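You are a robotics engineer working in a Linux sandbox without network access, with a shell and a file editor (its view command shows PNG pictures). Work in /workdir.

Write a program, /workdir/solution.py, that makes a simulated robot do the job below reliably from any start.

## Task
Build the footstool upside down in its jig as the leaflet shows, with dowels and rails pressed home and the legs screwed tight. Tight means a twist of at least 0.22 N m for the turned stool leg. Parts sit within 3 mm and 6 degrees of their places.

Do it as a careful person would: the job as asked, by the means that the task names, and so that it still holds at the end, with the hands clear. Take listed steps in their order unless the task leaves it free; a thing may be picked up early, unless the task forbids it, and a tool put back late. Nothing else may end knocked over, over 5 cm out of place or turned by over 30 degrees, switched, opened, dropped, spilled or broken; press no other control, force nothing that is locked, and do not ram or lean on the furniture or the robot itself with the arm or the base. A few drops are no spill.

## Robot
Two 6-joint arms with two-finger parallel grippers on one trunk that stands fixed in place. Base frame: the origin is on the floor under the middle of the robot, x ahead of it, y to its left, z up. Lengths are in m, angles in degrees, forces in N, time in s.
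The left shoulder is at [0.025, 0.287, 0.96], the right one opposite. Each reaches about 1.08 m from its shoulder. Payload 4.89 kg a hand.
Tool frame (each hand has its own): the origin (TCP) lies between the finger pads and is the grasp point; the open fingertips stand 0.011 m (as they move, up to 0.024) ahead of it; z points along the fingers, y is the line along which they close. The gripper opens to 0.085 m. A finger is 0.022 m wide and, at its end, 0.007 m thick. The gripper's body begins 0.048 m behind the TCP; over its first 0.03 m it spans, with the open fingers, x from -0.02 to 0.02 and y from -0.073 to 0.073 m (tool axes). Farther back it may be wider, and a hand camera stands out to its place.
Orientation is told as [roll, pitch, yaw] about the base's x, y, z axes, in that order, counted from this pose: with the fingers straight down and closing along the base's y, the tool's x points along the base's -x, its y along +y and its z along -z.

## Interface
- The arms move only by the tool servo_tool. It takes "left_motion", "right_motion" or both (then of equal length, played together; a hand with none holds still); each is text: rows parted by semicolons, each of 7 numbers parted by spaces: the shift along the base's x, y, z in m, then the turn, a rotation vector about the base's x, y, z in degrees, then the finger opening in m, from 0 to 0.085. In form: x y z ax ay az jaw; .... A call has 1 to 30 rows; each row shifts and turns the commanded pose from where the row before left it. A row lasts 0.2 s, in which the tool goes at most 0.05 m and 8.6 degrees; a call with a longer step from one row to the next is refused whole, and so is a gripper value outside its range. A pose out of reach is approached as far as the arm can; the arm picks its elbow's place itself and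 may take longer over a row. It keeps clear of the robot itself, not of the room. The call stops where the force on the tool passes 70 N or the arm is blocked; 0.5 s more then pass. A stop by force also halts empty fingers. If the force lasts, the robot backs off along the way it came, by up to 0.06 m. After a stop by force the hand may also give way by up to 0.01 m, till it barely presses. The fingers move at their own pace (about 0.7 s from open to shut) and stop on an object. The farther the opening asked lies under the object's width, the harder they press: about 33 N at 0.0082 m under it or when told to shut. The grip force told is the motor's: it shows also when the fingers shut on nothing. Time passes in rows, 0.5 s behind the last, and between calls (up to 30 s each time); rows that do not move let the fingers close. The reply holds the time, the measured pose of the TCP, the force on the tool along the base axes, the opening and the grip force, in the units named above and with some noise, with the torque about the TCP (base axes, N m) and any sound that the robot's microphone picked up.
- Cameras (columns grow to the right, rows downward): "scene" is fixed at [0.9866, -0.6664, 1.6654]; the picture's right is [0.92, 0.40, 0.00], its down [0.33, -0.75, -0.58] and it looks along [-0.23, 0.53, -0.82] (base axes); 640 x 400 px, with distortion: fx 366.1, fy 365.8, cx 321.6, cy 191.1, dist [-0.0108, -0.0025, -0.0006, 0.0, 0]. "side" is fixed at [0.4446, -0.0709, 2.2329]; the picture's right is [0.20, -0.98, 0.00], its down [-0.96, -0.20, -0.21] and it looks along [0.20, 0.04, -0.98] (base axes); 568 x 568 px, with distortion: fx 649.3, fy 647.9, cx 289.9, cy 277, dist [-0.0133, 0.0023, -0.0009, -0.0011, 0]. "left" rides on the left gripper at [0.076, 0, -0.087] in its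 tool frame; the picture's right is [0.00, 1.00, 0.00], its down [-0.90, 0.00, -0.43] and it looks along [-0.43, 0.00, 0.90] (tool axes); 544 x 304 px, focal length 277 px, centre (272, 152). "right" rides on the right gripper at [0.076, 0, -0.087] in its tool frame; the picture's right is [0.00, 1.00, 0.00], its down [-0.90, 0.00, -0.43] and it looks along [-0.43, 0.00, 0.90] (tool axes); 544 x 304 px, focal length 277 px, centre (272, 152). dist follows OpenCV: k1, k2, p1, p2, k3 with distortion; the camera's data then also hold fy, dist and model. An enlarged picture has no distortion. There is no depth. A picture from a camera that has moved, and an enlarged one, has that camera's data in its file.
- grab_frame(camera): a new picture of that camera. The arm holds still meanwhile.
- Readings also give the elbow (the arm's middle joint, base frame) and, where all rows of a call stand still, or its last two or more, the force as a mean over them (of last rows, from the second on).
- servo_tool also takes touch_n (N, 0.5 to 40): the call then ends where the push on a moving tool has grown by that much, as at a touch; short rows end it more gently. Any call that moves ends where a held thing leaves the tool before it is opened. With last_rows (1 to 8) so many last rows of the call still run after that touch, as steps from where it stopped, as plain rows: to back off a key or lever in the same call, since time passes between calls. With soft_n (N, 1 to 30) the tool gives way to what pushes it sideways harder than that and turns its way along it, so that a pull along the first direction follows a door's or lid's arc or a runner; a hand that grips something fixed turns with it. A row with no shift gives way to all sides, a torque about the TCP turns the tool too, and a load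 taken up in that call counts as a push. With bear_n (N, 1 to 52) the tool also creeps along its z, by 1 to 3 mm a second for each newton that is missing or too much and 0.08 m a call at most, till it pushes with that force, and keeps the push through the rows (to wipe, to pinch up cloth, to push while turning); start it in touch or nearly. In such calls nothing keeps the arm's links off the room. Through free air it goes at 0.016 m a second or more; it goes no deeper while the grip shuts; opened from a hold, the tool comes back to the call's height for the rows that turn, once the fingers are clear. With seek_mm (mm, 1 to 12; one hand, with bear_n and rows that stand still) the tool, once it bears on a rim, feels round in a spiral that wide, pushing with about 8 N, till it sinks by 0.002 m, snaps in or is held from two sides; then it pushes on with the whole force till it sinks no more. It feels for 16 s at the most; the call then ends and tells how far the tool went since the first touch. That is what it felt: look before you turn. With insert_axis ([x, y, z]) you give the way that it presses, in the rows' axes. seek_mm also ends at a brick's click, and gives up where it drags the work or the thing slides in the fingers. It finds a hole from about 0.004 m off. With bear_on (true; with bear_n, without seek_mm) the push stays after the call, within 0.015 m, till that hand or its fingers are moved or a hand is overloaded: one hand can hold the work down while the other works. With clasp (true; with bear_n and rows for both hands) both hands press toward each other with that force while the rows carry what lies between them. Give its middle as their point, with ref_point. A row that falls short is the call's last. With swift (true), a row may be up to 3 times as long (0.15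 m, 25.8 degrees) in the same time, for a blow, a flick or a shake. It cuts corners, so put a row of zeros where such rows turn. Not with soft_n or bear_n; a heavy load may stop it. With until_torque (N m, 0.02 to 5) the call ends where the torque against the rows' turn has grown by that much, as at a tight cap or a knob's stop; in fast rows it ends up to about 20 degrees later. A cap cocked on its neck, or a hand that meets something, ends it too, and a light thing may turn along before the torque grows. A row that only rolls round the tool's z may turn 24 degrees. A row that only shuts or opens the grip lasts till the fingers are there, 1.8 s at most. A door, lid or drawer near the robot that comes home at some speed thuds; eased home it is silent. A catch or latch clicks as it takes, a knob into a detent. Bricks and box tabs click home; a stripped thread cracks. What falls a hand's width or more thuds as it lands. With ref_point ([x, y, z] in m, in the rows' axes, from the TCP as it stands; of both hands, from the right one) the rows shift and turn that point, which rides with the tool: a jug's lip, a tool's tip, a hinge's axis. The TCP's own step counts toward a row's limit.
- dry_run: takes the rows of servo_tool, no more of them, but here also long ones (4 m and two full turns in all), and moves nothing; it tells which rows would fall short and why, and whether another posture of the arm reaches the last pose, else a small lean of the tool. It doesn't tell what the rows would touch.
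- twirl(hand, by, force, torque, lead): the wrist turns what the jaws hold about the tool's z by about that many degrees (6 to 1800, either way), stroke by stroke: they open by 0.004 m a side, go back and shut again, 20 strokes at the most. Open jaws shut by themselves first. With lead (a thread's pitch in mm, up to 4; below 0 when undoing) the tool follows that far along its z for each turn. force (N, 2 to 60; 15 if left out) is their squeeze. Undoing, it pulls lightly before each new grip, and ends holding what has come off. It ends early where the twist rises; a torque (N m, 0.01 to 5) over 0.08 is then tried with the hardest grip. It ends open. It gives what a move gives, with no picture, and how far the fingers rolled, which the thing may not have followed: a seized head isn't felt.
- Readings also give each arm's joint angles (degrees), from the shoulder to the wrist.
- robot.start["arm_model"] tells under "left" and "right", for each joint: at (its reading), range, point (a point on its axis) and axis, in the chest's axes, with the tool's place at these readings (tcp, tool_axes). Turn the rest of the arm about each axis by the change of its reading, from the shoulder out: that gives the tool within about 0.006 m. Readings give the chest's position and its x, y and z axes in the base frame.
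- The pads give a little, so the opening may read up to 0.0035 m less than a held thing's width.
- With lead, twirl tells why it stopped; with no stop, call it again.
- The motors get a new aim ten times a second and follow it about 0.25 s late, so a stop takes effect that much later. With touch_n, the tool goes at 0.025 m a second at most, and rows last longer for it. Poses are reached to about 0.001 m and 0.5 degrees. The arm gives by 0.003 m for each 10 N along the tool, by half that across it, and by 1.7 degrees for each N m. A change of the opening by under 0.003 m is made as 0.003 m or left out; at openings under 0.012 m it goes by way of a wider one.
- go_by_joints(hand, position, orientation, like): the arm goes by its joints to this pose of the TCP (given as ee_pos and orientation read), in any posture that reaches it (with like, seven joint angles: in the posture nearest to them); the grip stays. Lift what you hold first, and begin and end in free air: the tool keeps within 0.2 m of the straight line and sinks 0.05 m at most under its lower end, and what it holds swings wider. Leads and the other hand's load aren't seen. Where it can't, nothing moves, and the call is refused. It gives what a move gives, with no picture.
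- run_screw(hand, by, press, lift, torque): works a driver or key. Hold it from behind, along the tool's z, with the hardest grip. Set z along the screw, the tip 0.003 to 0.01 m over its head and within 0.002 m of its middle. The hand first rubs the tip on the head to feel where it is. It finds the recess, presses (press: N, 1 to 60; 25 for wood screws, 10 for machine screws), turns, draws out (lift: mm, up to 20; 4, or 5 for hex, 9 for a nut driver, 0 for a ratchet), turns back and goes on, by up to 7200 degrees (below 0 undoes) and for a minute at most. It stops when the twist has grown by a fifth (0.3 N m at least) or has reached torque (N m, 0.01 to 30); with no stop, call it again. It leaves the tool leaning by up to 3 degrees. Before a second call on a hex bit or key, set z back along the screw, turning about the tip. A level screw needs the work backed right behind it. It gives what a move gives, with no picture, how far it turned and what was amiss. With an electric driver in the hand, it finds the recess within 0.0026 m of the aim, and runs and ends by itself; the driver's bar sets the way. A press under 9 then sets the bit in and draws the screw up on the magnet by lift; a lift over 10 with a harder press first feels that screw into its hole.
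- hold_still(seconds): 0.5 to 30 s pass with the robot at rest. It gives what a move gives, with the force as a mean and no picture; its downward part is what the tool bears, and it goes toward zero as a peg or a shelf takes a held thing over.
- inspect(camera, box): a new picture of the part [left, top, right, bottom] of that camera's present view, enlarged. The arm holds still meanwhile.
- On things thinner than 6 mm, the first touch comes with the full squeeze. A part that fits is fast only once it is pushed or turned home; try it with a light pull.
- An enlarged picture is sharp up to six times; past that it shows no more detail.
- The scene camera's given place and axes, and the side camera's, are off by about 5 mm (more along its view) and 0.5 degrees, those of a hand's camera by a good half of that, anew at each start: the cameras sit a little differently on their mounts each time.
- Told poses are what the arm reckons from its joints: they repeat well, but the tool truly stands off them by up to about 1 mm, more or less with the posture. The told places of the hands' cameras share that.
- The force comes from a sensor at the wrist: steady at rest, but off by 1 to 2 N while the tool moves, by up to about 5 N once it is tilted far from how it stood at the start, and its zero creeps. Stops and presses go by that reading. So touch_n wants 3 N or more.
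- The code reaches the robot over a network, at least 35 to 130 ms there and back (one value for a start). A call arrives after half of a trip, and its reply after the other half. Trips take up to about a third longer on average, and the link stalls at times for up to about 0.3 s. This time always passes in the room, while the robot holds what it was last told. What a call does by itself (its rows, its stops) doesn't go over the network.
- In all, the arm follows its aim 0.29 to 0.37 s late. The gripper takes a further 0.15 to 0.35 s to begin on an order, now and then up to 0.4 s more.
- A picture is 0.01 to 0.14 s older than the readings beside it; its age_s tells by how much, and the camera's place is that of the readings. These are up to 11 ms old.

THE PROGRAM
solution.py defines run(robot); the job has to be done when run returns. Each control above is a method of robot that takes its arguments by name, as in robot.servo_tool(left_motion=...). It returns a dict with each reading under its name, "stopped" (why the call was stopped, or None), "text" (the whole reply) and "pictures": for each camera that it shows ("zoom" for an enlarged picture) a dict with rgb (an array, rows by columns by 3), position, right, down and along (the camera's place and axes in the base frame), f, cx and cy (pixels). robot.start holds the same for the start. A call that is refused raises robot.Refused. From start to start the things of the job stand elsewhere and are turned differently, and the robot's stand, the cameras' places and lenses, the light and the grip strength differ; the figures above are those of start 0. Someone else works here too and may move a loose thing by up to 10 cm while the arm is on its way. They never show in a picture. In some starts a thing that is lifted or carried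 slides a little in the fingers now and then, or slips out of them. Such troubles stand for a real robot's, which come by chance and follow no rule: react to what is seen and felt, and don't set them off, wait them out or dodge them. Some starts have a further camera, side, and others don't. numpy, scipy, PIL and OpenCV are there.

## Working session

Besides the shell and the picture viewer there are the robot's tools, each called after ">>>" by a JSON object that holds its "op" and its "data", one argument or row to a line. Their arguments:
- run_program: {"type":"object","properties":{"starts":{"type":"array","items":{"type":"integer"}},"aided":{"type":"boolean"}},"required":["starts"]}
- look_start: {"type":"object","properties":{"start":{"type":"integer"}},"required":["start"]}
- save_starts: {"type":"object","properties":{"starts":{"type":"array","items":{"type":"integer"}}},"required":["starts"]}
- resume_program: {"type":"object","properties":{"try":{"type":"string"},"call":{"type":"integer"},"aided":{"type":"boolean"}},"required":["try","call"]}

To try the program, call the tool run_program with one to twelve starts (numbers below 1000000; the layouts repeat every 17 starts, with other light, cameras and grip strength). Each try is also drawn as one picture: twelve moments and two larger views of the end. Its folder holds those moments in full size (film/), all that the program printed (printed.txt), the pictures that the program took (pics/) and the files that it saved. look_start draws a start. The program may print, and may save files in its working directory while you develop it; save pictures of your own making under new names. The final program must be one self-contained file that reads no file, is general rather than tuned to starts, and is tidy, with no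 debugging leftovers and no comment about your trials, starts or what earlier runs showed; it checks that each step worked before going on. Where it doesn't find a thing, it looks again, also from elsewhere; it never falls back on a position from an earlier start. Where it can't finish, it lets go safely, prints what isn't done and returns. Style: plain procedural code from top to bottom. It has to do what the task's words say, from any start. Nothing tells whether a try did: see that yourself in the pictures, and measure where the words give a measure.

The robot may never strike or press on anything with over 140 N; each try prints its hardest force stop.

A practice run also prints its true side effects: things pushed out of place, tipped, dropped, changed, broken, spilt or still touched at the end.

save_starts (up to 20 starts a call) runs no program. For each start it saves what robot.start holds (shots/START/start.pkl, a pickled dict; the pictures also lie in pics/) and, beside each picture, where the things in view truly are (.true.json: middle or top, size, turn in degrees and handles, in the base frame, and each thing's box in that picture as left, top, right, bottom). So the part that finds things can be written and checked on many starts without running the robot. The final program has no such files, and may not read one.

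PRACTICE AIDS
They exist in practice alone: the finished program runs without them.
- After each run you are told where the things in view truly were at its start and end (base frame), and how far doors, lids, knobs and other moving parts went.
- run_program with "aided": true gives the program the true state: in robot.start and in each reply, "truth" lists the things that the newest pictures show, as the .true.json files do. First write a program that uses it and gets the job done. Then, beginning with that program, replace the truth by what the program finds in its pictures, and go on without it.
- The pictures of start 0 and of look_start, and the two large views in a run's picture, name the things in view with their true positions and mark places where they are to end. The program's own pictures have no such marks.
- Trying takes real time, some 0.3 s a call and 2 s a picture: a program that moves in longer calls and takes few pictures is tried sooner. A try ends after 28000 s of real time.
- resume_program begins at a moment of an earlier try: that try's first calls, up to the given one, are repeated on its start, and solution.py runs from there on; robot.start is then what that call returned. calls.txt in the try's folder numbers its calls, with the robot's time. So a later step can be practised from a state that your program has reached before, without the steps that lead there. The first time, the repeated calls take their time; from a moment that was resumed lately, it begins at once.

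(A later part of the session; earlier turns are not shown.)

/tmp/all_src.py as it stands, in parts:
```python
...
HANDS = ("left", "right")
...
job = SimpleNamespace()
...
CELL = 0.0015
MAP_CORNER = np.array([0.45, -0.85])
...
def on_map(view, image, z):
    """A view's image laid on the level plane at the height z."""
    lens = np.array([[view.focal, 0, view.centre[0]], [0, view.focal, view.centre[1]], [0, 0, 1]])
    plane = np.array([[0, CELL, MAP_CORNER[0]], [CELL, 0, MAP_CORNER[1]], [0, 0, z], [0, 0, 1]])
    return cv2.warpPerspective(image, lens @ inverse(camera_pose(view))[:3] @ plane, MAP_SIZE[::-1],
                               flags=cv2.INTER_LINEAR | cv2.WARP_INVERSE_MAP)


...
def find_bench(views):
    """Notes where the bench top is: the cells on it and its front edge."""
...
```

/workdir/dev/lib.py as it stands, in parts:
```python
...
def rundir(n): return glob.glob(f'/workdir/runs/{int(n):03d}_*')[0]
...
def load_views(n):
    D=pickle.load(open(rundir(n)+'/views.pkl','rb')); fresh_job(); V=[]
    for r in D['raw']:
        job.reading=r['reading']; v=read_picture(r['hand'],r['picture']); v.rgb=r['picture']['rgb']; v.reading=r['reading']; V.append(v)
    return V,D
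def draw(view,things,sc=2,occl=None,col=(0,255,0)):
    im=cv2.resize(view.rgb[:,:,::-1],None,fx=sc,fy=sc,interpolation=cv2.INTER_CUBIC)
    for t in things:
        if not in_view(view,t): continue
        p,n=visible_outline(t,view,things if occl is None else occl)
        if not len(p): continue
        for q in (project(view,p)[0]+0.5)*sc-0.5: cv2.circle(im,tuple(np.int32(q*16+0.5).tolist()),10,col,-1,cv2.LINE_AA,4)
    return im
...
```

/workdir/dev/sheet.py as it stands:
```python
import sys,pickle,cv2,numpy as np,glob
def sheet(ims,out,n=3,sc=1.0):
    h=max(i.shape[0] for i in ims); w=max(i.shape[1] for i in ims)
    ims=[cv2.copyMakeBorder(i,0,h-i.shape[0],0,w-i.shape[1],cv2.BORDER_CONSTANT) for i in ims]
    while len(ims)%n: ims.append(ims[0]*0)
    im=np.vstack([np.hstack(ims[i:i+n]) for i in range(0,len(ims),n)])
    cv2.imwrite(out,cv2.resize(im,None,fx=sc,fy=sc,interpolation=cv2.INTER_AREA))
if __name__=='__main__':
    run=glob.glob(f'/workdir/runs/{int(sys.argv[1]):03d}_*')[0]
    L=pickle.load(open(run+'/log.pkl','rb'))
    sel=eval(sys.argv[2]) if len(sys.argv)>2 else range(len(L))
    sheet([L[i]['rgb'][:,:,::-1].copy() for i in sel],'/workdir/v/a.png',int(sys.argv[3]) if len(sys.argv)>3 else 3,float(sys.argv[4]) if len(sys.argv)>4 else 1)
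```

>>> {"op": "run_program", "data": {
  "starts": [0,1,2,3,4,6,7,8],
  "aided": true
}}

```text
start 0: the program ran to its end; ended at 74 s after 42 calls; force stops 0; side effects: none; picture: runs/013_start0/film.png
truly, at the start (base frame, m): bored corner block middle [0.696, -0.213, 0.756], turned -109.0 degrees; bored corner block middle [0.826, -0.496, 0.756], turned 15.0 degrees; bored corner block middle [0.825, -0.207, 0.756], turned -57.0 degrees; bored corner block middle [0.819, -0.302, 0.756], turned 3.0 degrees; fluted dowel middle [0.674, -0.41, 0.755], turned 54.0 degrees; fluted dowel middle [0.647, -0.135, 0.755], turned -28.0 degrees; fluted dowel middle [0.981, -0.067, 0.755], turned 131.0 degrees; fluted dowel middle [0.643, -0.181, 0.755], turned -101.0 degrees; fluted dowel middle [0.858, -0.346, 0.755], turned 30.0 degrees; fluted dowel middle [0.967, -0.474, 0.755], turned -118.0 degrees; fluted dowel middle [0.735, -0.293, 0.755], turned -112.0 degrees; fluted dowel middle [0.687, -0.494, 0.755], turned -7.0 degrees; long stool rail middle [0.83, 0.389, 0.757], turned -174.0 degrees; long stool rail middle [0.808, 0.328, 0.757], turned -1.0 degrees; short stool rail middle [0.767, 0.22, 0.757], turned -95.0 degrees; short stool rail middle [0.848, 0.275, 0.757], turned -95.0 degrees
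truly, at the end (base frame, m): bored corner block middle [0.696, -0.213, 0.756], turned -109.0 degrees; bored corner block middle [0.826, -0.496, 0.756], turned 15.0 degrees; bored corner block middle [0.825, -0.207, 0.756], turned -57.0 degrees; bored corner block middle [0.819, -0.302, 0.756], turned 3.0 degrees; fluted dowel middle [0.674, -0.41, 0.755], turned 54.0 degrees; fluted dowel middle [0.647, -0.135, 0.755], turned -28.0 degrees; fluted dowel middle [0.981, -0.067, 0.755], turned 131.0 degrees; fluted dowel middle [0.643, -0.181, 0.755], turned -101.0 degrees; fluted dowel middle [0.858, -0.346, 0.755], turned 30.0 degrees; fluted dowel middle [0.967, -0.474, 0.755], turned -118.0 degrees; fluted dowel middle [0.735, -0.293, 0.755], turned -112.0 degrees; fluted dowel middle [0.687, -0.494, 0.755], turned -7.0 degrees; long stool rail middle [0.83, 0.389, 0.757], turned -174.0 degrees; long stool rail middle [0.808, 0.328, 0.757], turned -1.0 degrees; short stool rail middle [0.767, 0.22, 0.757], turned -95.0 degrees; short stool rail middle [0.848, 0.275, 0.757], turned -95.0 degrees
20 74.0 1.266204573

start 1: the program ran to its end; ended at 75 s after 42 calls; force stops 0; side effects: none; picture: runs/013_start1/film.png
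truly, at the start (base frame, m): bored corner block middle [0.617, -0.091, 0.756], turned -112.0 degrees; bored corner block middle [0.652, -0.261, 0.756], turned -24.0 degrees; bored corner block middle [0.804, -0.246, 0.756], turned 63.0 degrees; bored corner block middle [0.987, -0.129, 0.756], turned 91.0 degrees; fluted dowel middle [0.68, -0.191, 0.755], turned 36.0 degrees; fluted dowel middle [1.005, -0.446, 0.755], turned 44.0 degrees; fluted dowel middle [0.833, -0.479, 0.755], turned -26.0 degrees; fluted dowel middle [0.977, -0.061, 0.755], turned 167.0 degrees; fluted dowel middle [0.981, -0.361, 0.755], turned -134.0 degrees; fluted dowel middle [0.933, -0.362, 0.755], turned 116.0 degrees; fluted dowel middle [0.983, -0.193, 0.755], turned 161.0 degrees; fluted dowel middle [0.723, -0.198, 0.755], turned -132.0 degrees; long stool rail middle [0.869, 0.455, 0.757], turned 151.0 degrees; long stool rail middle [0.748, 0.336, 0.757], turned -175.0 degrees; short stool rail middle [0.834, 0.211, 0.757], turned -70.0 degrees; short stool rail middle [0.851, 0.287, 0.757], turned -90.0 degrees
truly, at the end (base frame, m): bored corner block middle [0.617, -0.091, 0.756], turned -112.0 degrees; bored corner block middle [0.652, -0.261, 0.756], turned -24.0 degrees; bored corner block middle [0.804, -0.246, 0.756], turned 63.0 degrees; bored corner block middle [0.987, -0.129, 0.756], turned 91.0 degrees; fluted dowel middle [0.68, -0.191, 0.755], turned 36.0 degrees; fluted dowel middle [1.005, -0.446, 0.755], turned 44.0 degrees; fluted dowel middle [0.833, -0.479, 0.755], turned -26.0 degrees; fluted dowel middle [0.977, -0.061, 0.755], turned 167.0 degrees; fluted dowel middle [0.981, -0.361, 0.755], turned -134.0 degrees; fluted dowel middle [0.933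, -0.362, 0.755], turned 116.0 degrees; fluted dowel middle [0.983, -0.193, 0.755], turned 161.0 degrees; fluted dowel middle [0.723, -0.198, 0.755], turned -132.0 degrees; long stool rail middle [0.869, 0.455, 0.757], turned 151.0 degrees; long stool rail middle [0.748, 0.336, 0.757], turned -175.0 degrees; short stool rail middle [0.834, 0.211, 0.757], turned -70.0 degrees; short stool rail middle [0.851, 0.287, 0.757], turned -90.0 degrees
20 75.0 1.2524422069999999

start 2: the program ran to its end; ended at 74 s after 42 calls; force stops 0; side effects: none; picture: runs/013_start2/film.png
truly, at the start (base frame, m): bored corner block middle [0.684, -0.511, 0.756], turned 107.0 degrees; bored corner block middle [0.663, -0.262, 0.756], turned -29.0 degrees; bored corner block middle [0.775, -0.244, 0.756], turned -10.0 degrees; bored corner block middle [0.778, -0.333, 0.756], turned 177.0 degrees; fluted dowel middle [0.646, -0.143, 0.755], turned 66.0 degrees; fluted dowel middle [0.877, -0.519, 0.755], turned 1.0 degrees; fluted dowel middle [0.983, -0.454, 0.755], turned 21.0 degrees; fluted dowel middle [0.635, -0.205, 0.755], turned 95.0 degrees; fluted dowel middle [0.981, -0.347, 0.755], turned 13.0 degrees; fluted dowel middle [0.804, -0.182, 0.755], turned 75.0 degrees; fluted dowel middle [0.93, -0.509, 0.755], turned 81.0 degrees; fluted dowel middle [0.735, -0.5, 0.755], turned -148.0 degrees; long stool rail middle [0.765, 0.516, 0.757], turned 170.0 degrees; long stool rail middle [0.8, 0.368, 0.757], turned 171.0 degrees; short stool rail middle [0.99, 0.022, 0.757], turned 177.0 degrees; short stool rail middle [0.861, 0.291, 0.757], turned -83.0 degrees
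truly, at the end (base frame, m): bored corner block middle [0.684, -0.511, 0.756], turned 107.0 degrees; bored corner block middle [0.663, -0.262, 0.756], turned -29.0 degrees; bored corner block middle [0.775, -0.244, 0.756], turned -10.0 degrees; bored corner block middle [0.778, -0.333, 0.756], turned 177.0 degrees; fluted dowel middle [0.646, -0.143, 0.755], turned 66.0 degrees; fluted dowel middle [0.877, -0.519, 0.755], turned 1.0 degrees; fluted dowel middle [0.983, -0.454, 0.755], turned 21.0 degrees; fluted dowel middle [0.635, -0.205, 0.755], turned 95.0 degrees; fluted dowel middle [0.981, -0.347, 0.755], turned 13.0 degrees; fluted dowel middle [0.804, -0.182, 0.755], turned 75.0 degrees; fluted dowel middle [0.93, -0.509, 0.755], turned 81.0 degrees; fluted dowel middle [0.735, -0.5, 0.755], turned -148.0 degrees; long stool rail middle [0.765, 0.516, 0.757], turned 170.0 degrees; long stool rail middle [0.8, 0.368, 0.757], turned 171.0 degrees; short stool rail middle [0.99, 0.022, 0.757], turned 177.0 degrees; short stool rail middle [0.861, 0.291, 0.757], turned -83.0 degrees
20 73.4 1.2336711249999999

start 3: the program ran to its end; ended at 72 s after 42 calls; force stops 0; side effects: none; picture: runs/013_start3/film.png
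truly, at the start (base frame, m): bored corner block middle [0.656, -0.075, 0.756], turned -135.0 degrees; bored corner block middle [1.085, -0.198, 0.756], turned -120.0 degrees; bored corner block middle [0.805, -0.085, 0.756], turned 3.0 degrees; bored corner block middle [0.773, -0.173, 0.756], turned -6.0 degrees; fluted dowel middle [0.797, -0.354, 0.755], turned 135.0 degrees; fluted dowel middle [0.863, -0.168, 0.755], turned 51.0 degrees; fluted dowel middle [0.94, 0.19, 0.755], turned 169.0 degrees; fluted dowel middle [0.875, -0.07, 0.755], turned -122.0 degrees; fluted dowel middle [0.783, -0.036, 0.755], turned -21.0 degrees; fluted dowel middle [0.877, -0.36, 0.755], turned 92.0 degrees; fluted dowel middle [0.855, -0.216, 0.755], turned 24.0 degrees; fluted dowel middle [0.957, 0.087, 0.755], turned -127.0 degrees; long stool rail middle [0.88, 0.57, 0.757], turned 0.0 degrees; long stool rail middle [0.823, 0.644, 0.757], turned -12.0 degrees; short stool rail middle [0.7, 0.503, 0.757], turned -93.0 degrees; short stool rail middle [0.743, 0.409, 0.757], turned 90.0 degrees
truly, at the end (base frame, m): bored corner block middle [0.656, -0.075, 0.756], turned -135.0 degrees; bored corner block middle [1.085, -0.198, 0.756], turned -120.0 degrees; bored corner block middle [0.805, -0.085, 0.756], turned 3.0 degrees; bored corner block middle [0.773, -0.173, 0.756], turned -6.0 degrees; fluted dowel middle [0.797, -0.354, 0.755], turned 135.0 degrees; fluted dowel middle [0.863, -0.168, 0.755], turned 51.0 degrees; fluted dowel middle [0.94, 0.19, 0.755], turned 169.0 degrees; fluted dowel middle [0.875, -0.07, 0.755], turned -122.0 degrees; fluted dowel middle [0.783, -0.036, 0.755], turned -21.0 degrees; fluted dowel middle [0.877, -0.36, 0.755],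 turned 92.0 degrees; fluted dowel middle [0.855, -0.216, 0.755], turned 24.0 degrees; fluted dowel middle [0.957, 0.087, 0.755], turned -127.0 degrees; long stool rail middle [0.88, 0.57, 0.757], turned 0.0 degrees; long stool rail middle [0.823, 0.644, 0.757], turned -12.0 degrees; short stool rail middle [0.7, 0.503, 0.757], turned -93.0 degrees; short stool rail middle [0.743, 0.409, 0.757], turned 90.0 degrees
20 72.4 1.228581294

start 4: the program ran to its end; ended at 73 s after 42 calls; force stops 0; side effects: none; picture: runs/013_start4/film.png
truly, at the start (base frame, m): bored corner block middle [0.683, -0.228, 0.756], turned 159.0 degrees; bored corner block middle [0.667, -0.398, 0.756], turned 70.0 degrees; bored corner block middle [0.787, -0.217, 0.756], turned 122.0 degrees; bored corner block middle [0.839, -0.301, 0.756], turned 1.0 degrees; fluted dowel middle [1.033, -0.393, 0.755], turned -125.0 degrees; fluted dowel middle [1.024, -0.277, 0.755], turned 119.0 degrees; fluted dowel middle [0.985, -0.506, 0.755], turned -129.0 degrees; fluted dowel middle [0.684, -0.279, 0.755], turned 123.0 degrees; fluted dowel middle [0.725, -0.39, 0.755], turned 174.0 degrees; fluted dowel middle [0.844, -0.212, 0.755], turned 144.0 degrees; fluted dowel middle [0.835, -0.348, 0.755], turned 32.0 degrees; fluted dowel middle [0.828, -0.517, 0.755], turned 103.0 degrees; long stool rail middle [0.877, 0.358, 0.757], turned -171.0 degrees; long stool rail middle [0.948, 0.488, 0.757], turned -28.0 degrees; short stool rail middle [0.92, 0.224, 0.757], turned -90.0 degrees; short stool rail middle [0.957, 0.296, 0.757], turned 87.0 degrees
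truly, at the end (base frame, m): bored corner block middle [0.683, -0.228, 0.756], turned 159.0 degrees; bored corner block middle [0.667, -0.398, 0.756], turned 70.0 degrees; bored corner block middle [0.787, -0.217, 0.756], turned 122.0 degrees; bored corner block middle [0.839, -0.301, 0.756], turned 1.0 degrees; fluted dowel middle [1.033, -0.393, 0.755], turned -125.0 degrees; fluted dowel middle [1.024, -0.277, 0.755], turned 119.0 degrees; fluted dowel middle [0.985, -0.506, 0.755], turned -129.0 degrees; fluted dowel middle [0.684, -0.279, 0.755], turned 123.0 degrees; fluted dowel middle [0.725, -0.39, 0.755], turned 174.0 degrees; fluted dowel middle [0.844, -0.212, 0.755], turned 144.0 degrees; fluted dowel middle [0.835, -0.348, 0.755], turned 32.0 degrees; fluted dowel middle [0.828, -0.517, 0.755], turned 103.0 degrees; long stool rail middle [0.877, 0.358, 0.757], turned -171.0 degrees; long stool rail middle [0.948, 0.488, 0.757], turned -28.0 degrees; short stool rail middle [0.92, 0.224, 0.757], turned -90.0 degrees; short stool rail middle [0.957, 0.296, 0.757], turned 87.0 degrees
20 73.2 1.265372287

start 6: the program ran to its end; ended at 76 s after 42 calls; force stops 0; side effects: none; picture: runs/013_start6/film.png
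truly, at the start (base frame, m): bored corner block middle [0.677, -0.115, 0.756], turned -158.0 degrees; bored corner block middle [0.619, -0.22, 0.756], turned -55.0 degrees; bored corner block middle [0.794, -0.396, 0.756], turned -91.0 degrees; bored corner block middle [0.793, -0.147, 0.756], turned -136.0 degrees; fluted dowel middle [0.946, -0.009, 0.755], turned -2.0 degrees; fluted dowel middle [0.807, -0.045, 0.755], turned 29.0 degrees; fluted dowel middle [0.864, -0.184, 0.755], turned -39.0 degrees; fluted dowel middle [0.887, -0.366, 0.755], turned -102.0 degrees; fluted dowel middle [0.946, 0.169, 0.755], turned 60.0 degrees; fluted dowel middle [0.9, -0.319, 0.755], turned -69.0 degrees; fluted dowel middle [0.784, -0.078, 0.755], turned 164.0 degrees; fluted dowel middle [0.678, -0.295, 0.755], turned 144.0 degrees; long stool rail middle [0.918, 0.575, 0.757], turned 13.0 degrees; long stool rail middle [0.813, 0.485, 0.757], turned 177.0 degrees; short stool rail middle [0.768, 0.383, 0.757], turned -94.0 degrees; short stool rail middle [0.86, 0.43, 0.757], turned -94.0 degrees
truly, at the end (base frame, m): bored corner block middle [0.677, -0.115, 0.756], turned -158.0 degrees; bored corner block middle [0.619, -0.22, 0.756], turned -55.0 degrees; bored corner block middle [0.794, -0.396, 0.756], turned -91.0 degrees; bored corner block middle [0.793, -0.147, 0.756], turned -136.0 degrees; fluted dowel middle [0.946, -0.009, 0.755], turned -2.0 degrees; fluted dowel middle [0.807, -0.045, 0.755], turned 29.0 degrees; fluted dowel middle [0.864, -0.184, 0.755], turned -39.0 degrees; fluted dowel middle [0.887, -0.366, 0.755], turned -102.0 degrees; fluted dowel middle [0.946, 0.169, 0.755], turned 60.0 degrees; fluted dowel middle [0.9, -0.319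, 0.755], turned -69.0 degrees; fluted dowel middle [0.784, -0.078, 0.755], turned 164.0 degrees; fluted dowel middle [0.678, -0.295, 0.755], turned 144.0 degrees; long stool rail middle [0.918, 0.575, 0.757], turned 13.0 degrees; long stool rail middle [0.813, 0.485, 0.757], turned 177.0 degrees; short stool rail middle [0.768, 0.383, 0.757], turned -94.0 degrees; short stool rail middle [0.86, 0.43, 0.757], turned -94.0 degrees
20 75.9 1.269071094

start 7: the program ran to its end; ended at 73 s after 42 calls; force stops 0; side effects: none; picture: runs/013_start7/film.png
truly, at the start (base frame, m): bored corner block middle [0.664, -0.064, 0.756], turned -29.0 degrees; bored corner block middle [0.916, -0.403, 0.756], turned 157.0 degrees; bored corner block middle [1.099, -0.163, 0.756], turned -71.0 degrees; bored corner block middle [0.836, -0.134, 0.756], turned -76.0 degrees; fluted dowel middle [0.769, -0.34, 0.755], turned 118.0 degrees; fluted dowel middle [0.773, -0.098, 0.755], turned 24.0 degrees; fluted dowel middle [0.76, -0.2, 0.755], turned -8.0 degrees; fluted dowel middle [0.805, -0.055, 0.755], turned 83.0 degrees; fluted dowel middle [0.935, 0.164, 0.755], turned -6.0 degrees; fluted dowel middle [0.996, -0.06, 0.755], turned 149.0 degrees; fluted dowel middle [0.891, -0.048, 0.755], turned 119.0 degrees; fluted dowel middle [0.966, -0.341, 0.755], turned -103.0 degrees; long stool rail middle [0.787, 0.581, 0.757], turned -10.0 degrees; long stool rail middle [0.85, 0.477, 0.757], turned 3.0 degrees; short stool rail middle [0.814, 0.373, 0.757], turned -95.0 degrees; short stool rail middle [0.863, 0.421, 0.757], turned -91.0 degrees
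truly, at the end (base frame, m): bored corner block middle [0.664, -0.064, 0.756], turned -29.0 degrees; bored corner block middle [0.916, -0.403, 0.756], turned 157.0 degrees; bored corner block middle [1.099, -0.163, 0.756], turned -71.0 degrees; bored corner block middle [0.836, -0.134, 0.756], turned -76.0 degrees; fluted dowel middle [0.769, -0.34, 0.755], turned 118.0 degrees; fluted dowel middle [0.773, -0.098, 0.755], turned 24.0 degrees; fluted dowel middle [0.76, -0.2, 0.755], turned -8.0 degrees; fluted dowel middle [0.805, -0.055, 0.755], turned 83.0 degrees; fluted dowel middle [0.935, 0.164, 0.755], turned -6.0 degrees; fluted dowel middle [0.996, -0.06, 0.755], turned 149.0 degrees; fluted dowel middle [0.891, -0.048, 0.755], turned 119.0 degrees; fluted dowel middle [0.966, -0.341, 0.755], turned -103.0 degrees; long stool rail middle [0.787, 0.581, 0.757], turned -10.0 degrees; long stool rail middle [0.85, 0.477, 0.757], turned 3.0 degrees; short stool rail middle [0.814, 0.373, 0.757], turned -95.0 degrees; short stool rail middle [0.863, 0.421, 0.757], turned -91.0 degrees
20 72.5 1.256727871

start 8: the program ran to its end; ended at 75 s after 42 calls; force stops 0; side effects: none; picture: runs/013_start8/film.png
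truly, at the start (base frame, m): bored corner block middle [0.617, -0.032, 0.756], turned 118.0 degrees; bored corner block middle [0.656, -0.194, 0.756], turned -162.0 degrees; bored corner block middle [1.031, -0.067, 0.756], turned 152.0 degrees; bored corner block middle [0.781, -0.152, 0.756], turned 22.0 degrees; fluted dowel middle [0.71, -0.086, 0.755], turned 156.0 degrees; fluted dowel middle [0.911, -0.412, 0.755], turned -45.0 degrees; fluted dowel middle [0.821, -0.069, 0.767], turned -118.0 degrees; fluted dowel middle [0.928, -0.375, 0.755], turned -41.0 degrees; fluted dowel middle [0.866, -0.271, 0.755], turned -85.0 degrees; fluted dowel middle [1.006, -0.15, 0.755], turned 166.0 degrees; fluted dowel middle [0.941, -0.049, 0.755], turned -8.0 degrees; fluted dowel middle [0.859, -0.111, 0.755], turned 18.0 degrees; long stool rail middle [0.86, 0.587, 0.757], turned 1.0 degrees; long stool rail middle [0.743, 0.466, 0.757], turned 7.0 degrees; short stool rail middle [0.997, 0.084, 0.757], turned 176.0 degrees; short stool rail middle [0.827, 0.403, 0.757], turned -91.0 degrees
truly, at the end (base frame, m): bored corner block middle [0.617, -0.032, 0.756], turned 118.0 degrees; bored corner block middle [0.656, -0.194, 0.756], turned -162.0 degrees; bored corner block middle [1.031, -0.067, 0.756], turned 152.0 degrees; bored corner block middle [0.781, -0.152, 0.756], turned 22.0 degrees; fluted dowel middle [0.71, -0.086, 0.755], turned 156.0 degrees; fluted dowel middle [0.911, -0.412, 0.755], turned -45.0 degrees; fluted dowel middle [0.821, -0.069, 0.767], turned -118.0 degrees; fluted dowel middle [0.928, -0.375, 0.755], turned -41.0 degrees; fluted dowel middle [0.866, -0.271, 0.755], turned -85.0 degrees; fluted dowel middle [1.006, -0.15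, 0.755], turned 166.0 degrees; fluted dowel middle [0.941, -0.049, 0.755], turned -8.0 degrees; fluted dowel middle [0.859, -0.111, 0.755], turned 18.0 degrees; long stool rail middle [0.86, 0.587, 0.757], turned 1.0 degrees; long stool rail middle [0.743, 0.466, 0.757], turned 7.0 degrees; short stool rail middle [0.997, 0.084, 0.757], turned 176.0 degrees; short stool rail middle [0.827, 0.403, 0.757], turned -91.0 degrees
20 74.5 1.236653874
```

>>> {"op": "run_program", "data": {
  "starts": [9,10,11,12,13,14,15,16],
  "aided": true
}}

```text
start 9: the program ran to its end; ended at 73 s after 42 calls; force stops 0; side effects: none; picture: runs/014_start9/film.png
truly, at the start (base frame, m): bored corner block middle [0.668, -0.143, 0.756], turned 1.0 degrees; bored corner block middle [0.881, -0.435, 0.756], turned 171.0 degrees; bored corner block middle [0.65, -0.222, 0.756], turned -101.0 degrees; bored corner block middle [0.851, -0.22, 0.756], turned 108.0 degrees; fluted dowel middle [0.982, -0.162, 0.755], turned -16.0 degrees; fluted dowel middle [0.703, -0.396, 0.755], turned 39.0 degrees; fluted dowel middle [0.932, -0.054, 0.755], turned 106.0 degrees; fluted dowel middle [0.938, 0.009, 0.755], turned -160.0 degrees; fluted dowel middle [0.693, -0.083, 0.755], turned 112.0 degrees; fluted dowel middle [0.776, -0.373, 0.755], turned -160.0 degrees; fluted dowel middle [0.76, -0.159, 0.755], turned -51.0 degrees; fluted dowel middle [0.72, -0.27, 0.755], turned -111.0 degrees; long stool rail middle [0.841, 0.579, 0.757], turned 178.0 degrees; long stool rail middle [0.811, 0.447, 0.757], turned -6.0 degrees; short stool rail middle [0.797, 0.32, 0.757], turned -104.0 degrees; short stool rail middle [0.725, 0.385, 0.757], turned -85.0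 degrees
truly, at the end (base frame, m): bored corner block middle [0.668, -0.143, 0.756], turned 1.0 degrees; bored corner block middle [0.881, -0.435, 0.756], turned 171.0 degrees; bored corner block middle [0.65, -0.222, 0.756], turned -101.0 degrees; bored corner block middle [0.851, -0.22, 0.756], turned 108.0 degrees; fluted dowel middle [0.982, -0.162, 0.755], turned -16.0 degrees; fluted dowel middle [0.703, -0.396, 0.755], turned 39.0 degrees; fluted dowel middle [0.932, -0.054, 0.755], turned 106.0 degrees; fluted dowel middle [0.938, 0.009, 0.755], turned -160.0 degrees; fluted dowel middle [0.693, -0.083, 0.755], turned 112.0 degrees; fluted dowel middle [0.776, -0.373, 0.755], turned -160.0 degrees; fluted dowel middle [0.76, -0.159, 0.755], turned -51.0 degrees; fluted dowel middle [0.72, -0.27, 0.755], turned -111.0 degrees; long stool rail middle [0.841, 0.579, 0.757], turned 178.0 degrees; long stool rail middle [0.811, 0.447, 0.757], turned -6.0 degrees; short stool rail middle [0.797, 0.32, 0.757], turned -104.0 degrees; short stool rail middle [0.725, 0.385, 0.757], turned -85.0 degrees
20 72.8 1.1433352669999999

start 10: the program ran to its end; ended at 75 s after 42 calls; force stops 0; side effects: none; picture: runs/014_start10/film.png
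truly, at the start (base frame, m): bored corner block middle [0.609, -0.153, 0.756], turned 39.0 degrees; bored corner block middle [0.738, -0.402, 0.756], turned 174.0 degrees; bored corner block middle [0.809, -0.315, 0.756], turned 157.0 degrees; bored corner block middle [0.677, -0.296, 0.756], turned -79.0 degrees; fluted dowel middle [0.729, -0.241, 0.755], turned 8.0 degrees; fluted dowel middle [0.939, 0.011, 0.755], turned 66.0 degrees; fluted dowel middle [0.958, -0.104, 0.755], turned 153.0 degrees; fluted dowel middle [0.639, -0.514, 0.755], turned -123.0 degrees; fluted dowel middle [0.66, -0.376, 0.755], turned -103.0 degrees; fluted dowel middle [0.94, -0.236, 0.755], turned 176.0 degrees; fluted dowel middle [0.979, -0.443, 0.755], turned -150.0 degrees; fluted dowel middle [0.686, -0.549, 0.755], turned -114.0 degrees; long stool rail middle [0.795, 0.398, 0.757], turned -179.0 degrees; long stool rail middle [0.8, 0.292, 0.757], turned 6.0 degrees; short stool rail middle [0.87, 0.157, 0.757], turned -110.0 degrees; short stool rail middle [0.835, 0.23, 0.757], turned -91.0 degrees
truly, at the end (base frame, m): bored corner block middle [0.609, -0.153, 0.756], turned 39.0 degrees; bored corner block middle [0.738, -0.402, 0.756], turned 174.0 degrees; bored corner block middle [0.809, -0.315, 0.756], turned 157.0 degrees; bored corner block middle [0.677, -0.296, 0.756], turned -79.0 degrees; fluted dowel middle [0.729, -0.241, 0.755], turned 8.0 degrees; fluted dowel middle [0.939, 0.011, 0.755], turned 66.0 degrees; fluted dowel middle [0.958, -0.104, 0.755], turned 153.0 degrees; fluted dowel middle [0.639, -0.514, 0.755], turned -123.0 degrees; fluted dowel middle [0.66, -0.376, 0.755], turned -103.0 degrees; fluted dowel middle [0.94, -0.236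, 0.755], turned 176.0 degrees; fluted dowel middle [0.979, -0.443, 0.755], turned -150.0 degrees; fluted dowel middle [0.686, -0.549, 0.755], turned -114.0 degrees; long stool rail middle [0.795, 0.398, 0.757], turned -179.0 degrees; long stool rail middle [0.8, 0.292, 0.757], turned 6.0 degrees; short stool rail middle [0.87, 0.157, 0.757], turned -110.0 degrees; short stool rail middle [0.835, 0.23, 0.757], turned -91.0 degrees
20 74.4 1.153799116

start 11: the program ran to its end; ended at 72 s after 42 calls; force stops 0; side effects: none; picture: runs/014_start11/film.png
truly, at the start (base frame, m): bored corner block middle [0.827, -0.521, 0.756], turned 70.0 degrees; bored corner block middle [0.595, -0.344, 0.756], turned 56.0 degrees; bored corner block middle [0.808, -0.303, 0.756], turned -167.0 degrees; bored corner block middle [0.68, -0.266, 0.756], turned 87.0 degrees; fluted dowel middle [0.873, -0.315, 0.745], turned -84.0 degrees; fluted dowel middle [0.626, -0.072, 0.755], turned 95.0 degrees; fluted dowel middle [0.63, -0.149, 0.755], turned -5.0 degrees; fluted dowel middle [0.647, -0.424, 0.755], turned 116.0 degrees; fluted dowel middle [0.722, -0.292, 0.755], turned -116.0 degrees; fluted dowel middle [0.628, -0.267, 0.755], turned 110.0 degrees; fluted dowel middle [1.029, -0.378, 0.755], turned 60.0 degrees; fluted dowel middle [0.829, -0.178, 0.755], turned -161.0 degrees; long stool rail middle [0.844, 0.378, 0.757], turned -13.0 degrees; long stool rail middle [0.846, 0.487, 0.757], turned 16.0 degrees; short stool rail middle [0.724, 0.242, 0.757], turned -70.0 degrees; short stool rail middle [0.911, 0.25, 0.757], turned -130.0 degrees
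truly, at the end (base frame, m): bored corner block middle [0.827, -0.521, 0.756], turned 70.0 degrees; bored corner block middle [0.595, -0.344, 0.756], turned 56.0 degrees; bored corner block middle [0.808, -0.303, 0.756], turned -167.0 degrees; bored corner block middle [0.68, -0.266, 0.756], turned 87.0 degrees; fluted dowel middle [0.873, -0.315, 0.745], turned -84.0 degrees; fluted dowel middle [0.626, -0.072, 0.755], turned 95.0 degrees; fluted dowel middle [0.63, -0.149, 0.755], turned -5.0 degrees; fluted dowel middle [0.647, -0.424, 0.755], turned 116.0 degrees; fluted dowel middle [0.722, -0.292, 0.755], turned -116.0 degrees; fluted dowel middle [0.628, -0.267, 0.755], turned 110.0 degrees; fluted dowel middle [1.029, -0.378, 0.755], turned 60.0 degrees; fluted dowel middle [0.829, -0.178, 0.755], turned -161.0 degrees; long stool rail middle [0.844, 0.378, 0.757], turned -13.0 degrees; long stool rail middle [0.846, 0.487, 0.757], turned 16.0 degrees; short stool rail middle [0.724, 0.242, 0.757], turned -70.0 degrees; short stool rail middle [0.911, 0.25, 0.757], turned -130.0 degrees
20 71.9 1.162266234

start 12: the program ran to its end; ended at 76 s after 42 calls; force stops 0; side effects: none; picture: runs/014_start12/film.png
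truly, at the start (base frame, m): bored corner block middle [0.727, -0.331, 0.756], turned -110.0 degrees; bored corner block middle [0.623, -0.381, 0.756], turned 95.0 degrees; bored corner block middle [0.795, -0.544, 0.756], turned -160.0 degrees; bored corner block middle [1.009, -0.302, 0.756], turned 72.0 degrees; fluted dowel middle [0.657, -0.315, 0.755], turned -114.0 degrees; fluted dowel middle [0.646, -0.159, 0.755], turned 121.0 degrees; fluted dowel middle [0.645, -0.193, 0.755], turned 47.0 degrees; fluted dowel middle [0.85, -0.346, 0.755], turned 148.0 degrees; fluted dowel middle [0.948, 0.039, 0.755], turned -79.0 degrees; fluted dowel middle [0.875, -0.525, 0.755], turned 12.0 degrees; fluted dowel middle [0.947, -0.074, 0.755], turned 16.0 degrees; fluted dowel middle [0.959, -0.2, 0.755], turned -81.0 degrees; long stool rail middle [0.782, 0.33, 0.757], turned 1.0 degrees; long stool rail middle [0.776, 0.283, 0.757], turned -1.0 degrees; short stool rail middle [0.734, 0.428, 0.757], turned -87.0 degrees; short stool rail middle [0.847, 0.181, 0.757], turned 51.0 degrees
truly, at the end (base frame, m): bored corner block middle [0.727, -0.331, 0.756], turned -110.0 degrees; bored corner block middle [0.623, -0.381, 0.756], turned 95.0 degrees; bored corner block middle [0.795, -0.544, 0.756], turned -160.0 degrees; bored corner block middle [1.009, -0.302, 0.756], turned 72.0 degrees; fluted dowel middle [0.657, -0.315, 0.755], turned -114.0 degrees; fluted dowel middle [0.646, -0.159, 0.755], turned 121.0 degrees; fluted dowel middle [0.645, -0.193, 0.755], turned 47.0 degrees; fluted dowel middle [0.85, -0.346, 0.755], turned 148.0 degrees; fluted dowel middle [0.948, 0.039, 0.755], turned -79.0 degrees; fluted dowel middle [0.875, -0.525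, 0.755], turned 12.0 degrees; fluted dowel middle [0.947, -0.074, 0.755], turned 16.0 degrees; fluted dowel middle [0.959, -0.2, 0.755], turned -81.0 degrees; long stool rail middle [0.782, 0.33, 0.757], turned 1.0 degrees; long stool rail middle [0.776, 0.283, 0.757], turned -1.0 degrees; short stool rail middle [0.734, 0.428, 0.757], turned -87.0 degrees; short stool rail middle [0.847, 0.181, 0.757], turned 51.0 degrees
20 75.8 1.1463712510000001

start 13: the program ran to its end; ended at 74 s after 42 calls; force stops 0; side effects: none; picture: runs/014_start13/film.png
truly, at the start (base frame, m): bored corner block middle [0.637, -0.316, 0.756], turned 159.0 degrees; bored corner block middle [0.854, -0.431, 0.756], turned 154.0 degrees; bored corner block middle [0.805, -0.11, 0.756], turned 57.0 degrees; bored corner block middle [0.808, -0.209, 0.756], turned -2.0 degrees; fluted dowel middle [0.596, -0.183, 0.755], turned 55.0 degrees; fluted dowel middle [0.633, -0.066, 0.755], turned -170.0 degrees; fluted dowel middle [0.806, -0.266, 0.755], turned 179.0 degrees; fluted dowel middle [0.864, -0.139, 0.755], turned -157.0 degrees; fluted dowel middle [0.739, -0.088, 0.755], turned -56.0 degrees; fluted dowel middle [0.935, -0.06, 0.755], turned 114.0 degrees; fluted dowel middle [0.949, -0.404, 0.755], turned 107.0 degrees; fluted dowel middle [0.887, -0.085, 0.755], turned 66.0 degrees; long stool rail middle [0.784, 0.559, 0.757], turned 17.0 degrees; long stool rail middle [0.836, 0.439, 0.757], turned -9.0 degrees; short stool rail middle [0.73, 0.32, 0.757], turned 93.0 degrees; short stool rail middle [0.817, 0.376, 0.757], turned -93.0 degrees
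truly, at the end (base frame, m): bored corner block middle [0.637, -0.316, 0.756], turned 159.0 degrees; bored corner block middle [0.854, -0.431, 0.756], turned 154.0 degrees; bored corner block middle [0.805, -0.11, 0.756], turned 57.0 degrees; bored corner block middle [0.808, -0.209, 0.756], turned -2.0 degrees; fluted dowel middle [0.596, -0.183, 0.755], turned 55.0 degrees; fluted dowel middle [0.633, -0.066, 0.755], turned -170.0 degrees; fluted dowel middle [0.806, -0.266, 0.755], turned 179.0 degrees; fluted dowel middle [0.864, -0.139, 0.755], turned -157.0 degrees; fluted dowel middle [0.739, -0.088, 0.755], turned -56.0 degrees; fluted dowel middle [0.935, -0.06, 0.755], turned 114.0 degrees; fluted dowel middle [0.949, -0.404, 0.755], turned 107.0 degrees; fluted dowel middle [0.887, -0.085, 0.755], turned 66.0 degrees; long stool rail middle [0.784, 0.559, 0.757], turned 17.0 degrees; long stool rail middle [0.836, 0.439, 0.757], turned -9.0 degrees; short stool rail middle [0.73, 0.32, 0.757], turned 93.0 degrees; short stool rail middle [0.817, 0.376, 0.757], turned -93.0 degrees
20 74.0 1.157829223

start 14: the program ran to its end; ended at 77 s after 42 calls; force stops 0; side effects: none; picture: runs/014_start14/film.png
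truly, at the start (base frame, m): bored corner block middle [0.627, -0.346, 0.756], turned 13.0 degrees; bored corner block middle [0.668, -0.176, 0.756], turned -4.0 degrees; bored corner block middle [0.667, -0.266, 0.756], turned 21.0 degrees; bored corner block middle [0.804, -0.23, 0.756], turned 25.0 degrees; fluted dowel middle [0.69, -0.42, 0.755], turned 28.0 degrees; fluted dowel middle [0.807, -0.158, 0.755], turned 114.0 degrees; fluted dowel middle [0.86, -0.169, 0.755], turned 0.0 degrees; fluted dowel middle [0.811, -0.455, 0.755], turned -60.0 degrees; fluted dowel middle [0.9, -0.306, 0.755], turned -121.0 degrees; fluted dowel middle [0.983, -0.17, 0.755], turned -107.0 degrees; fluted dowel middle [0.874, -0.142, 0.755], turned -165.0 degrees; fluted dowel middle [0.923, -0.145, 0.755], turned 42.0 degrees; long stool rail middle [0.742, 0.559, 0.757], turned -139.0 degrees; long stool rail middle [0.825, 0.399, 0.757], turned 13.0 degrees; short stool rail middle [0.8, 0.264, 0.757], turned 79.0 degrees; short stool rail middle [0.858, 0.325, 0.757], turned 89.0 degrees
truly, at the end (base frame, m): bored corner block middle [0.627, -0.346, 0.756], turned 13.0 degrees; bored corner block middle [0.668, -0.176, 0.756], turned -4.0 degrees; bored corner block middle [0.667, -0.266, 0.756], turned 21.0 degrees; bored corner block middle [0.804, -0.23, 0.756], turned 25.0 degrees; fluted dowel middle [0.69, -0.42, 0.755], turned 28.0 degrees; fluted dowel middle [0.807, -0.158, 0.755], turned 114.0 degrees; fluted dowel middle [0.86, -0.169, 0.755], turned 0.0 degrees; fluted dowel middle [0.811, -0.455, 0.755], turned -60.0 degrees; fluted dowel middle [0.9, -0.306, 0.755], turned -121.0 degrees; fluted dowel middle [0.983, -0.17, 0.755], turned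 -107.0 degrees; fluted dowel middle [0.874, -0.142, 0.755], turned -165.0 degrees; fluted dowel middle [0.923, -0.145, 0.755], turned 42.0 degrees; long stool rail middle [0.742, 0.559, 0.757], turned -139.0 degrees; long stool rail middle [0.825, 0.399, 0.757], turned 13.0 degrees; short stool rail middle [0.8, 0.264, 0.757], turned 79.0 degrees; short stool rail middle [0.858, 0.325, 0.757], turned 89.0 degrees
20 76.7 1.148165976

start 15: the program ran to its end; ended at 73 s after 42 calls; force stops 0; side effects: none; picture: runs/014_start15/film.png
truly, at the start (base frame, m): bored corner block middle [0.645, -0.15, 0.756], turned 3.0 degrees; bored corner block middle [0.75, -0.27, 0.756], turned -103.0 degrees; bored corner block middle [1.071, -0.252, 0.756], turned 93.0 degrees; bored corner block middle [0.641, -0.403, 0.756], turned -70.0 degrees; fluted dowel middle [0.85, -0.425, 0.755], turned -177.0 degrees; fluted dowel middle [0.965, -0.167, 0.754], turned 96.0 degrees; fluted dowel middle [0.886, -0.312, 0.755], turned -14.0 degrees; fluted dowel middle [0.75, -0.197, 0.755], turned -6.0 degrees; fluted dowel middle [0.914, -0.314, 0.755], turned 59.0 degrees; fluted dowel middle [0.67, -0.288, 0.755], turned 4.0 degrees; fluted dowel middle [0.961, -0.117, 0.755], turned 116.0 degrees; fluted dowel middle [0.839, -0.127, 0.755], turned -85.0 degrees; long stool rail middle [0.88, 0.563, 0.757], turned 44.0 degrees; long stool rail middle [0.761, 0.377, 0.757], turned 2.0 degrees; short stool rail middle [0.82, 0.236, 0.757], turned -93.0 degrees; short stool rail middle [0.892, 0.295, 0.757], turned 86.0 degrees
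truly, at the end (base frame, m): bored corner block middle [0.645, -0.15, 0.756], turned 3.0 degrees; bored corner block middle [0.75, -0.27, 0.756], turned -103.0 degrees; bored corner block middle [1.071, -0.252, 0.756], turned 93.0 degrees; bored corner block middle [0.641, -0.403, 0.756], turned -70.0 degrees; fluted dowel middle [0.85, -0.425, 0.755], turned -177.0 degrees; fluted dowel middle [0.965, -0.167, 0.754], turned 96.0 degrees; fluted dowel middle [0.886, -0.312, 0.755], turned -14.0 degrees; fluted dowel middle [0.75, -0.197, 0.755], turned -6.0 degrees; fluted dowel middle [0.914, -0.314, 0.755], turned 59.0 degrees; fluted dowel middle [0.67, -0.288, 0.755], turned 4.0 degrees; fluted dowel middle [0.961, -0.117, 0.755], turned 116.0 degrees; fluted dowel middle [0.839, -0.127, 0.755], turned -85.0 degrees; long stool rail middle [0.88, 0.563, 0.757], turned 44.0 degrees; long stool rail middle [0.761, 0.377, 0.757], turned 2.0 degrees; short stool rail middle [0.82, 0.236, 0.757], turned -93.0 degrees; short stool rail middle [0.892, 0.295, 0.757], turned 86.0 degrees
20 72.9 1.150410753

start 16: the program ran to its end; ended at 75 s after 42 calls; force stops 0; side effects: none; picture: runs/014_start16/film.png
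truly, at the start (base frame, m): bored corner block middle [0.644, -0.06, 0.756], turned 68.0 degrees; bored corner block middle [0.685, -0.299, 0.756], turned -74.0 degrees; bored corner block middle [0.844, -0.227, 0.756], turned 15.0 degrees; bored corner block middle [0.866, -0.34, 0.756], turned -8.0 degrees; fluted dowel middle [0.774, -0.308, 0.755], turned 51.0 degrees; fluted dowel middle [0.997, 0.026, 0.745], turned 88.0 degrees; fluted dowel middle [0.812, -0.481, 0.755], turned 6.0 degrees; fluted dowel middle [0.856, -0.515, 0.755], turned -122.0 degrees; fluted dowel middle [1.024, 0.069, 0.755], turned 30.0 degrees; fluted dowel middle [0.865, -0.476, 0.755], turned 55.0 degrees; fluted dowel middle [1.019, -0.253, 0.755], turned -33.0 degrees; fluted dowel middle [0.944, -0.501, 0.755], turned -120.0 degrees; long stool rail middle [0.881, 0.402, 0.757], turned -8.0 degrees; long stool rail middle [0.872, 0.336, 0.757], turned 2.0 degrees; short stool rail middle [0.849, 0.221, 0.757], turned -99.0 degrees; short stool rail middle [0.909, 0.284, 0.757], turned -88.0 degrees
truly, at the end (base frame, m): bored corner block middle [0.644, -0.06, 0.756], turned 68.0 degrees; bored corner block middle [0.685, -0.299, 0.756], turned -74.0 degrees; bored corner block middle [0.844, -0.227, 0.756], turned 15.0 degrees; bored corner block middle [0.866, -0.34, 0.756], turned -8.0 degrees; fluted dowel middle [0.774, -0.308, 0.755], turned 51.0 degrees; fluted dowel middle [0.997, 0.026, 0.745], turned 88.0 degrees; fluted dowel middle [0.812, -0.481, 0.755], turned 6.0 degrees; fluted dowel middle [0.856, -0.515, 0.755], turned -122.0 degrees; fluted dowel middle [1.024, 0.069, 0.755], turned 30.0 degrees; fluted dowel middle [0.865, -0.476, 0.755], turned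 55.0 degrees; fluted dowel middle [1.019, -0.253, 0.755], turned -33.0 degrees; fluted dowel middle [0.944, -0.501, 0.755], turned -120.0 degrees; long stool rail middle [0.881, 0.402, 0.757], turned -8.0 degrees; long stool rail middle [0.872, 0.336, 0.757], turned 2.0 degrees; short stool rail middle [0.849, 0.221, 0.757], turned -99.0 degrees; short stool rail middle [0.909, 0.284, 0.757], turned -88.0 degrees
20 74.4 1.153169933
```

```bash
cd /workdir; mkdir -p data; for s in 0 1 2 3 4 6 7 8; do cp runs/013_start$s/views.pkl data/s$s.pkl; done; for s in 9 10 11 12 13 14 15 16; do cp runs/014_start$s/views.pkl data/s$s.pkl; done; cp runs/012_start5/views.pkl data/s5.pkl
python3 - <<'E'
s=open('dev/lib.py').read()
s=s.replace("D=pickle.load(open(rundir(n)+'/views.pkl','rb'))","D=pickle.load(open(f'/workdir/data/s{n}.pkl' if isinstance(n,int) else n,'rb'))")
s+='''
def truth(D):
    t=D['start']['truth']; return t['things'] if isinstance(t,dict) else t
'''
open('dev/lib.py','w').write(s)
E
python3 - <<'E'
import sys; sys.path.insert(0,'dev')
from lib import *
for n in range(17):
    V,D=load_views(n); find_bench(V)
    ins=np.float32(job.inset>0.02); out=[]
    for h in HANDS:
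        W=[];L=[];pm=[]
        for v in V:
            if v.hand!=h: continue
            rgb=cv2.GaussianBlur(v.rgb.astype(np.float32),(0,0),0.7)
            w=np.log((rgb[...,0]+4)/(rgb[...,2]+4)); m=on_map(v,v.seen,0.74)*ins>0.99; m[400:]=False
            x=on_map(v,w,0.74)[m]; W.append(x); L.append(on_map(v,rgb.mean(2),0.74)[m]); pm.append(np.median(x[x<-0.1]))
        W=np.concatenate(W);L=np.concatenate(L)
        out.append('%s bench %s (views %.2f..%.2f) L%3.0f wood %s'%(h[0],np.percentile(W[W<-0.05],[5,50,95]).round(2),min(pm),max(pm),np.median(L[W<-0.05]),np.percentile(W[W>0.05],[5,50]).round(2)))
    ys=np.flatnonzero((job.inset>0).any(0))[[0,-1]]*CELL+MAP_CORNER[1]; xs=np.flatnonzero((job.inset>0).any(1))[[0,-1]]*CELL+MAP_CORNER[0]
    print(n,*out,xs.round(2),ys.round(2))
print(truth(D)[0])
E
```

```text
0 l bench [-0.49 -0.44 -0.32] (views -0.45..-0.42) L 87 wood [0.13 0.28] r bench [-0.36 -0.32 -0.22] (views -0.33..-0.30) L 79 wood [0.19 0.41] [0.52 1.28] [-0.65  0.65]
1 l bench [-0.45 -0.4  -0.27] (views -0.41..-0.38) L 84 wood [0.1  0.31] r bench [-0.47 -0.41 -0.28] (views -0.43..-0.39) L 67 wood [0.19 0.32] [0.52 1.29] [-0.66  0.65]
2 l bench [-0.34 -0.29 -0.21] (views -0.30..-0.27) L 86 wood [0.2 0.4] r bench [-0.34 -0.28 -0.19] (views -0.30..-0.26) L 88 wood [0.23 0.42] [0.58 1.29] [-0.65  0.65]
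3 l bench [-0.41 -0.36 -0.26] (views -0.37..-0.33) L 72 wood [0.08 0.36] r bench [-0.41 -0.36 -0.25] (views -0.37..-0.34) L 81 wood [0.11 0.38] [0.55 1.29] [-0.5   0.81]
4 l bench [-0.3  -0.25 -0.18] (views -0.26..-0.22) L 84 wood [0.25 0.44] r bench [-0.36 -0.3  -0.18] (views -0.31..-0.27) L 76 wood [0.23 0.41] [0.63 1.33] [-0.64  0.65]
5 l bench [-0.33 -0.27 -0.19] (views -0.29..-0.25) L 81 wood [0.14 0.43] r bench [-0.33 -0.27 -0.19] (views -0.29..-0.25) L 71 wood [0.15 0.46] [0.58 1.28] [-0.6  0.7]
6 l bench [-0.31 -0.25 -0.16] (views -0.27..-0.23) L 97 wood [0.13 0.39] r bench [-0.29 -0.24 -0.15] (views -0.25..-0.22) L 94 wood [0.14 0.44] [0.58 1.28] [-0.5  0.8]
7 l bench [-0.53 -0.48 -0.29] (views -0.49..-0.46) L 66 wood [0.17 0.27] r bench [-0.52 -0.46 -0.33] (views -0.48..-0.44) L 70 wood [0.16 0.29] [0.47 1.29] [-0.5   0.91]
8 l bench [-0.31 -0.26 -0.18] (views -0.27..-0.24) L 69 wood [0.25 0.46] r bench [-0.36 -0.31 -0.22] (views -0.32..-0.28) L 69 wood [0.22 0.43] [0.58 1.27] [-0.55  0.75]
9 l bench [-0.42 -0.36 -0.26] (views -0.37..-0.35) L 89 wood [0.11 0.35] r bench [-0.5  -0.44 -0.3 ] (views -0.45..-0.42) L 83 wood [0.17 0.3 ] [0.57 1.28] [-0.55  0.75]
10 l bench [-0.49 -0.44 -0.29] (views -0.45..-0.42) L 95 wood [0.12 0.23] r bench [-0.43 -0.38 -0.23] (views -0.39..-0.36) L 94 wood [0.16 0.32] [0.5  1.27] [-0.7   0.62]
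11 l bench [-0.32 -0.26 -0.18] (views -0.28..-0.24) L 59 wood [0.16 0.46] r bench [-0.31 -0.26 -0.18] (views -0.28..-0.24) L 60 wood [0.17 0.48] [0.58 1.29] [-0.65  0.65]
12 l bench [-0.36 -0.3  -0.21] (views -0.32..-0.28) L 81 wood [0.12 0.4 ] r bench [-0.4  -0.34 -0.24] (views -0.36..-0.32) L 61 wood [0.09 0.39] [0.58 1.28] [-0.7  0.6]
13 l bench [-0.34 -0.28 -0.19] (views -0.29..-0.25) L 68 wood [0.23 0.44] r bench [-0.36 -0.31 -0.21] (views -0.33..-0.29) L 74 wood [0.19 0.42] [0.58 1.28] [-0.55  0.75]
14 l bench [-0.32 -0.26 -0.18] (views -0.28..-0.24) L 72 wood [0.15 0.44] r bench [-0.36 -0.31 -0.2 ] (views -0.33..-0.29) L 87 wood [0.11 0.4 ] [0.57 1.28] [-0.6  0.7]
15 l bench [-0.44 -0.39 -0.29] (views -0.40..-0.36) L 76 wood [0.1  0.33] r bench [-0.42 -0.36 -0.25] (views -0.38..-0.34) L 71 wood [0.15 0.37] [0.53 1.29] [-0.6  0.7]
16 l bench [-0.42 -0.36 -0.26] (views -0.37..-0.34) L 81 wood [0.21 0.35] r bench [-0.39 -0.33 -0.21] (views -0.35..-0.31) L 79 wood [0.22 0.39] [0.63 1.34] [-0.65  0.65]
{'name': 'bored corner block', 'centre': [0.644, -0.06, 0.756], 'size': [0.084, 0.035, 0.031], 'yaw': 68.0, 'tilt': 0, 'foot_top_z': [0.74, 0.771]}
```

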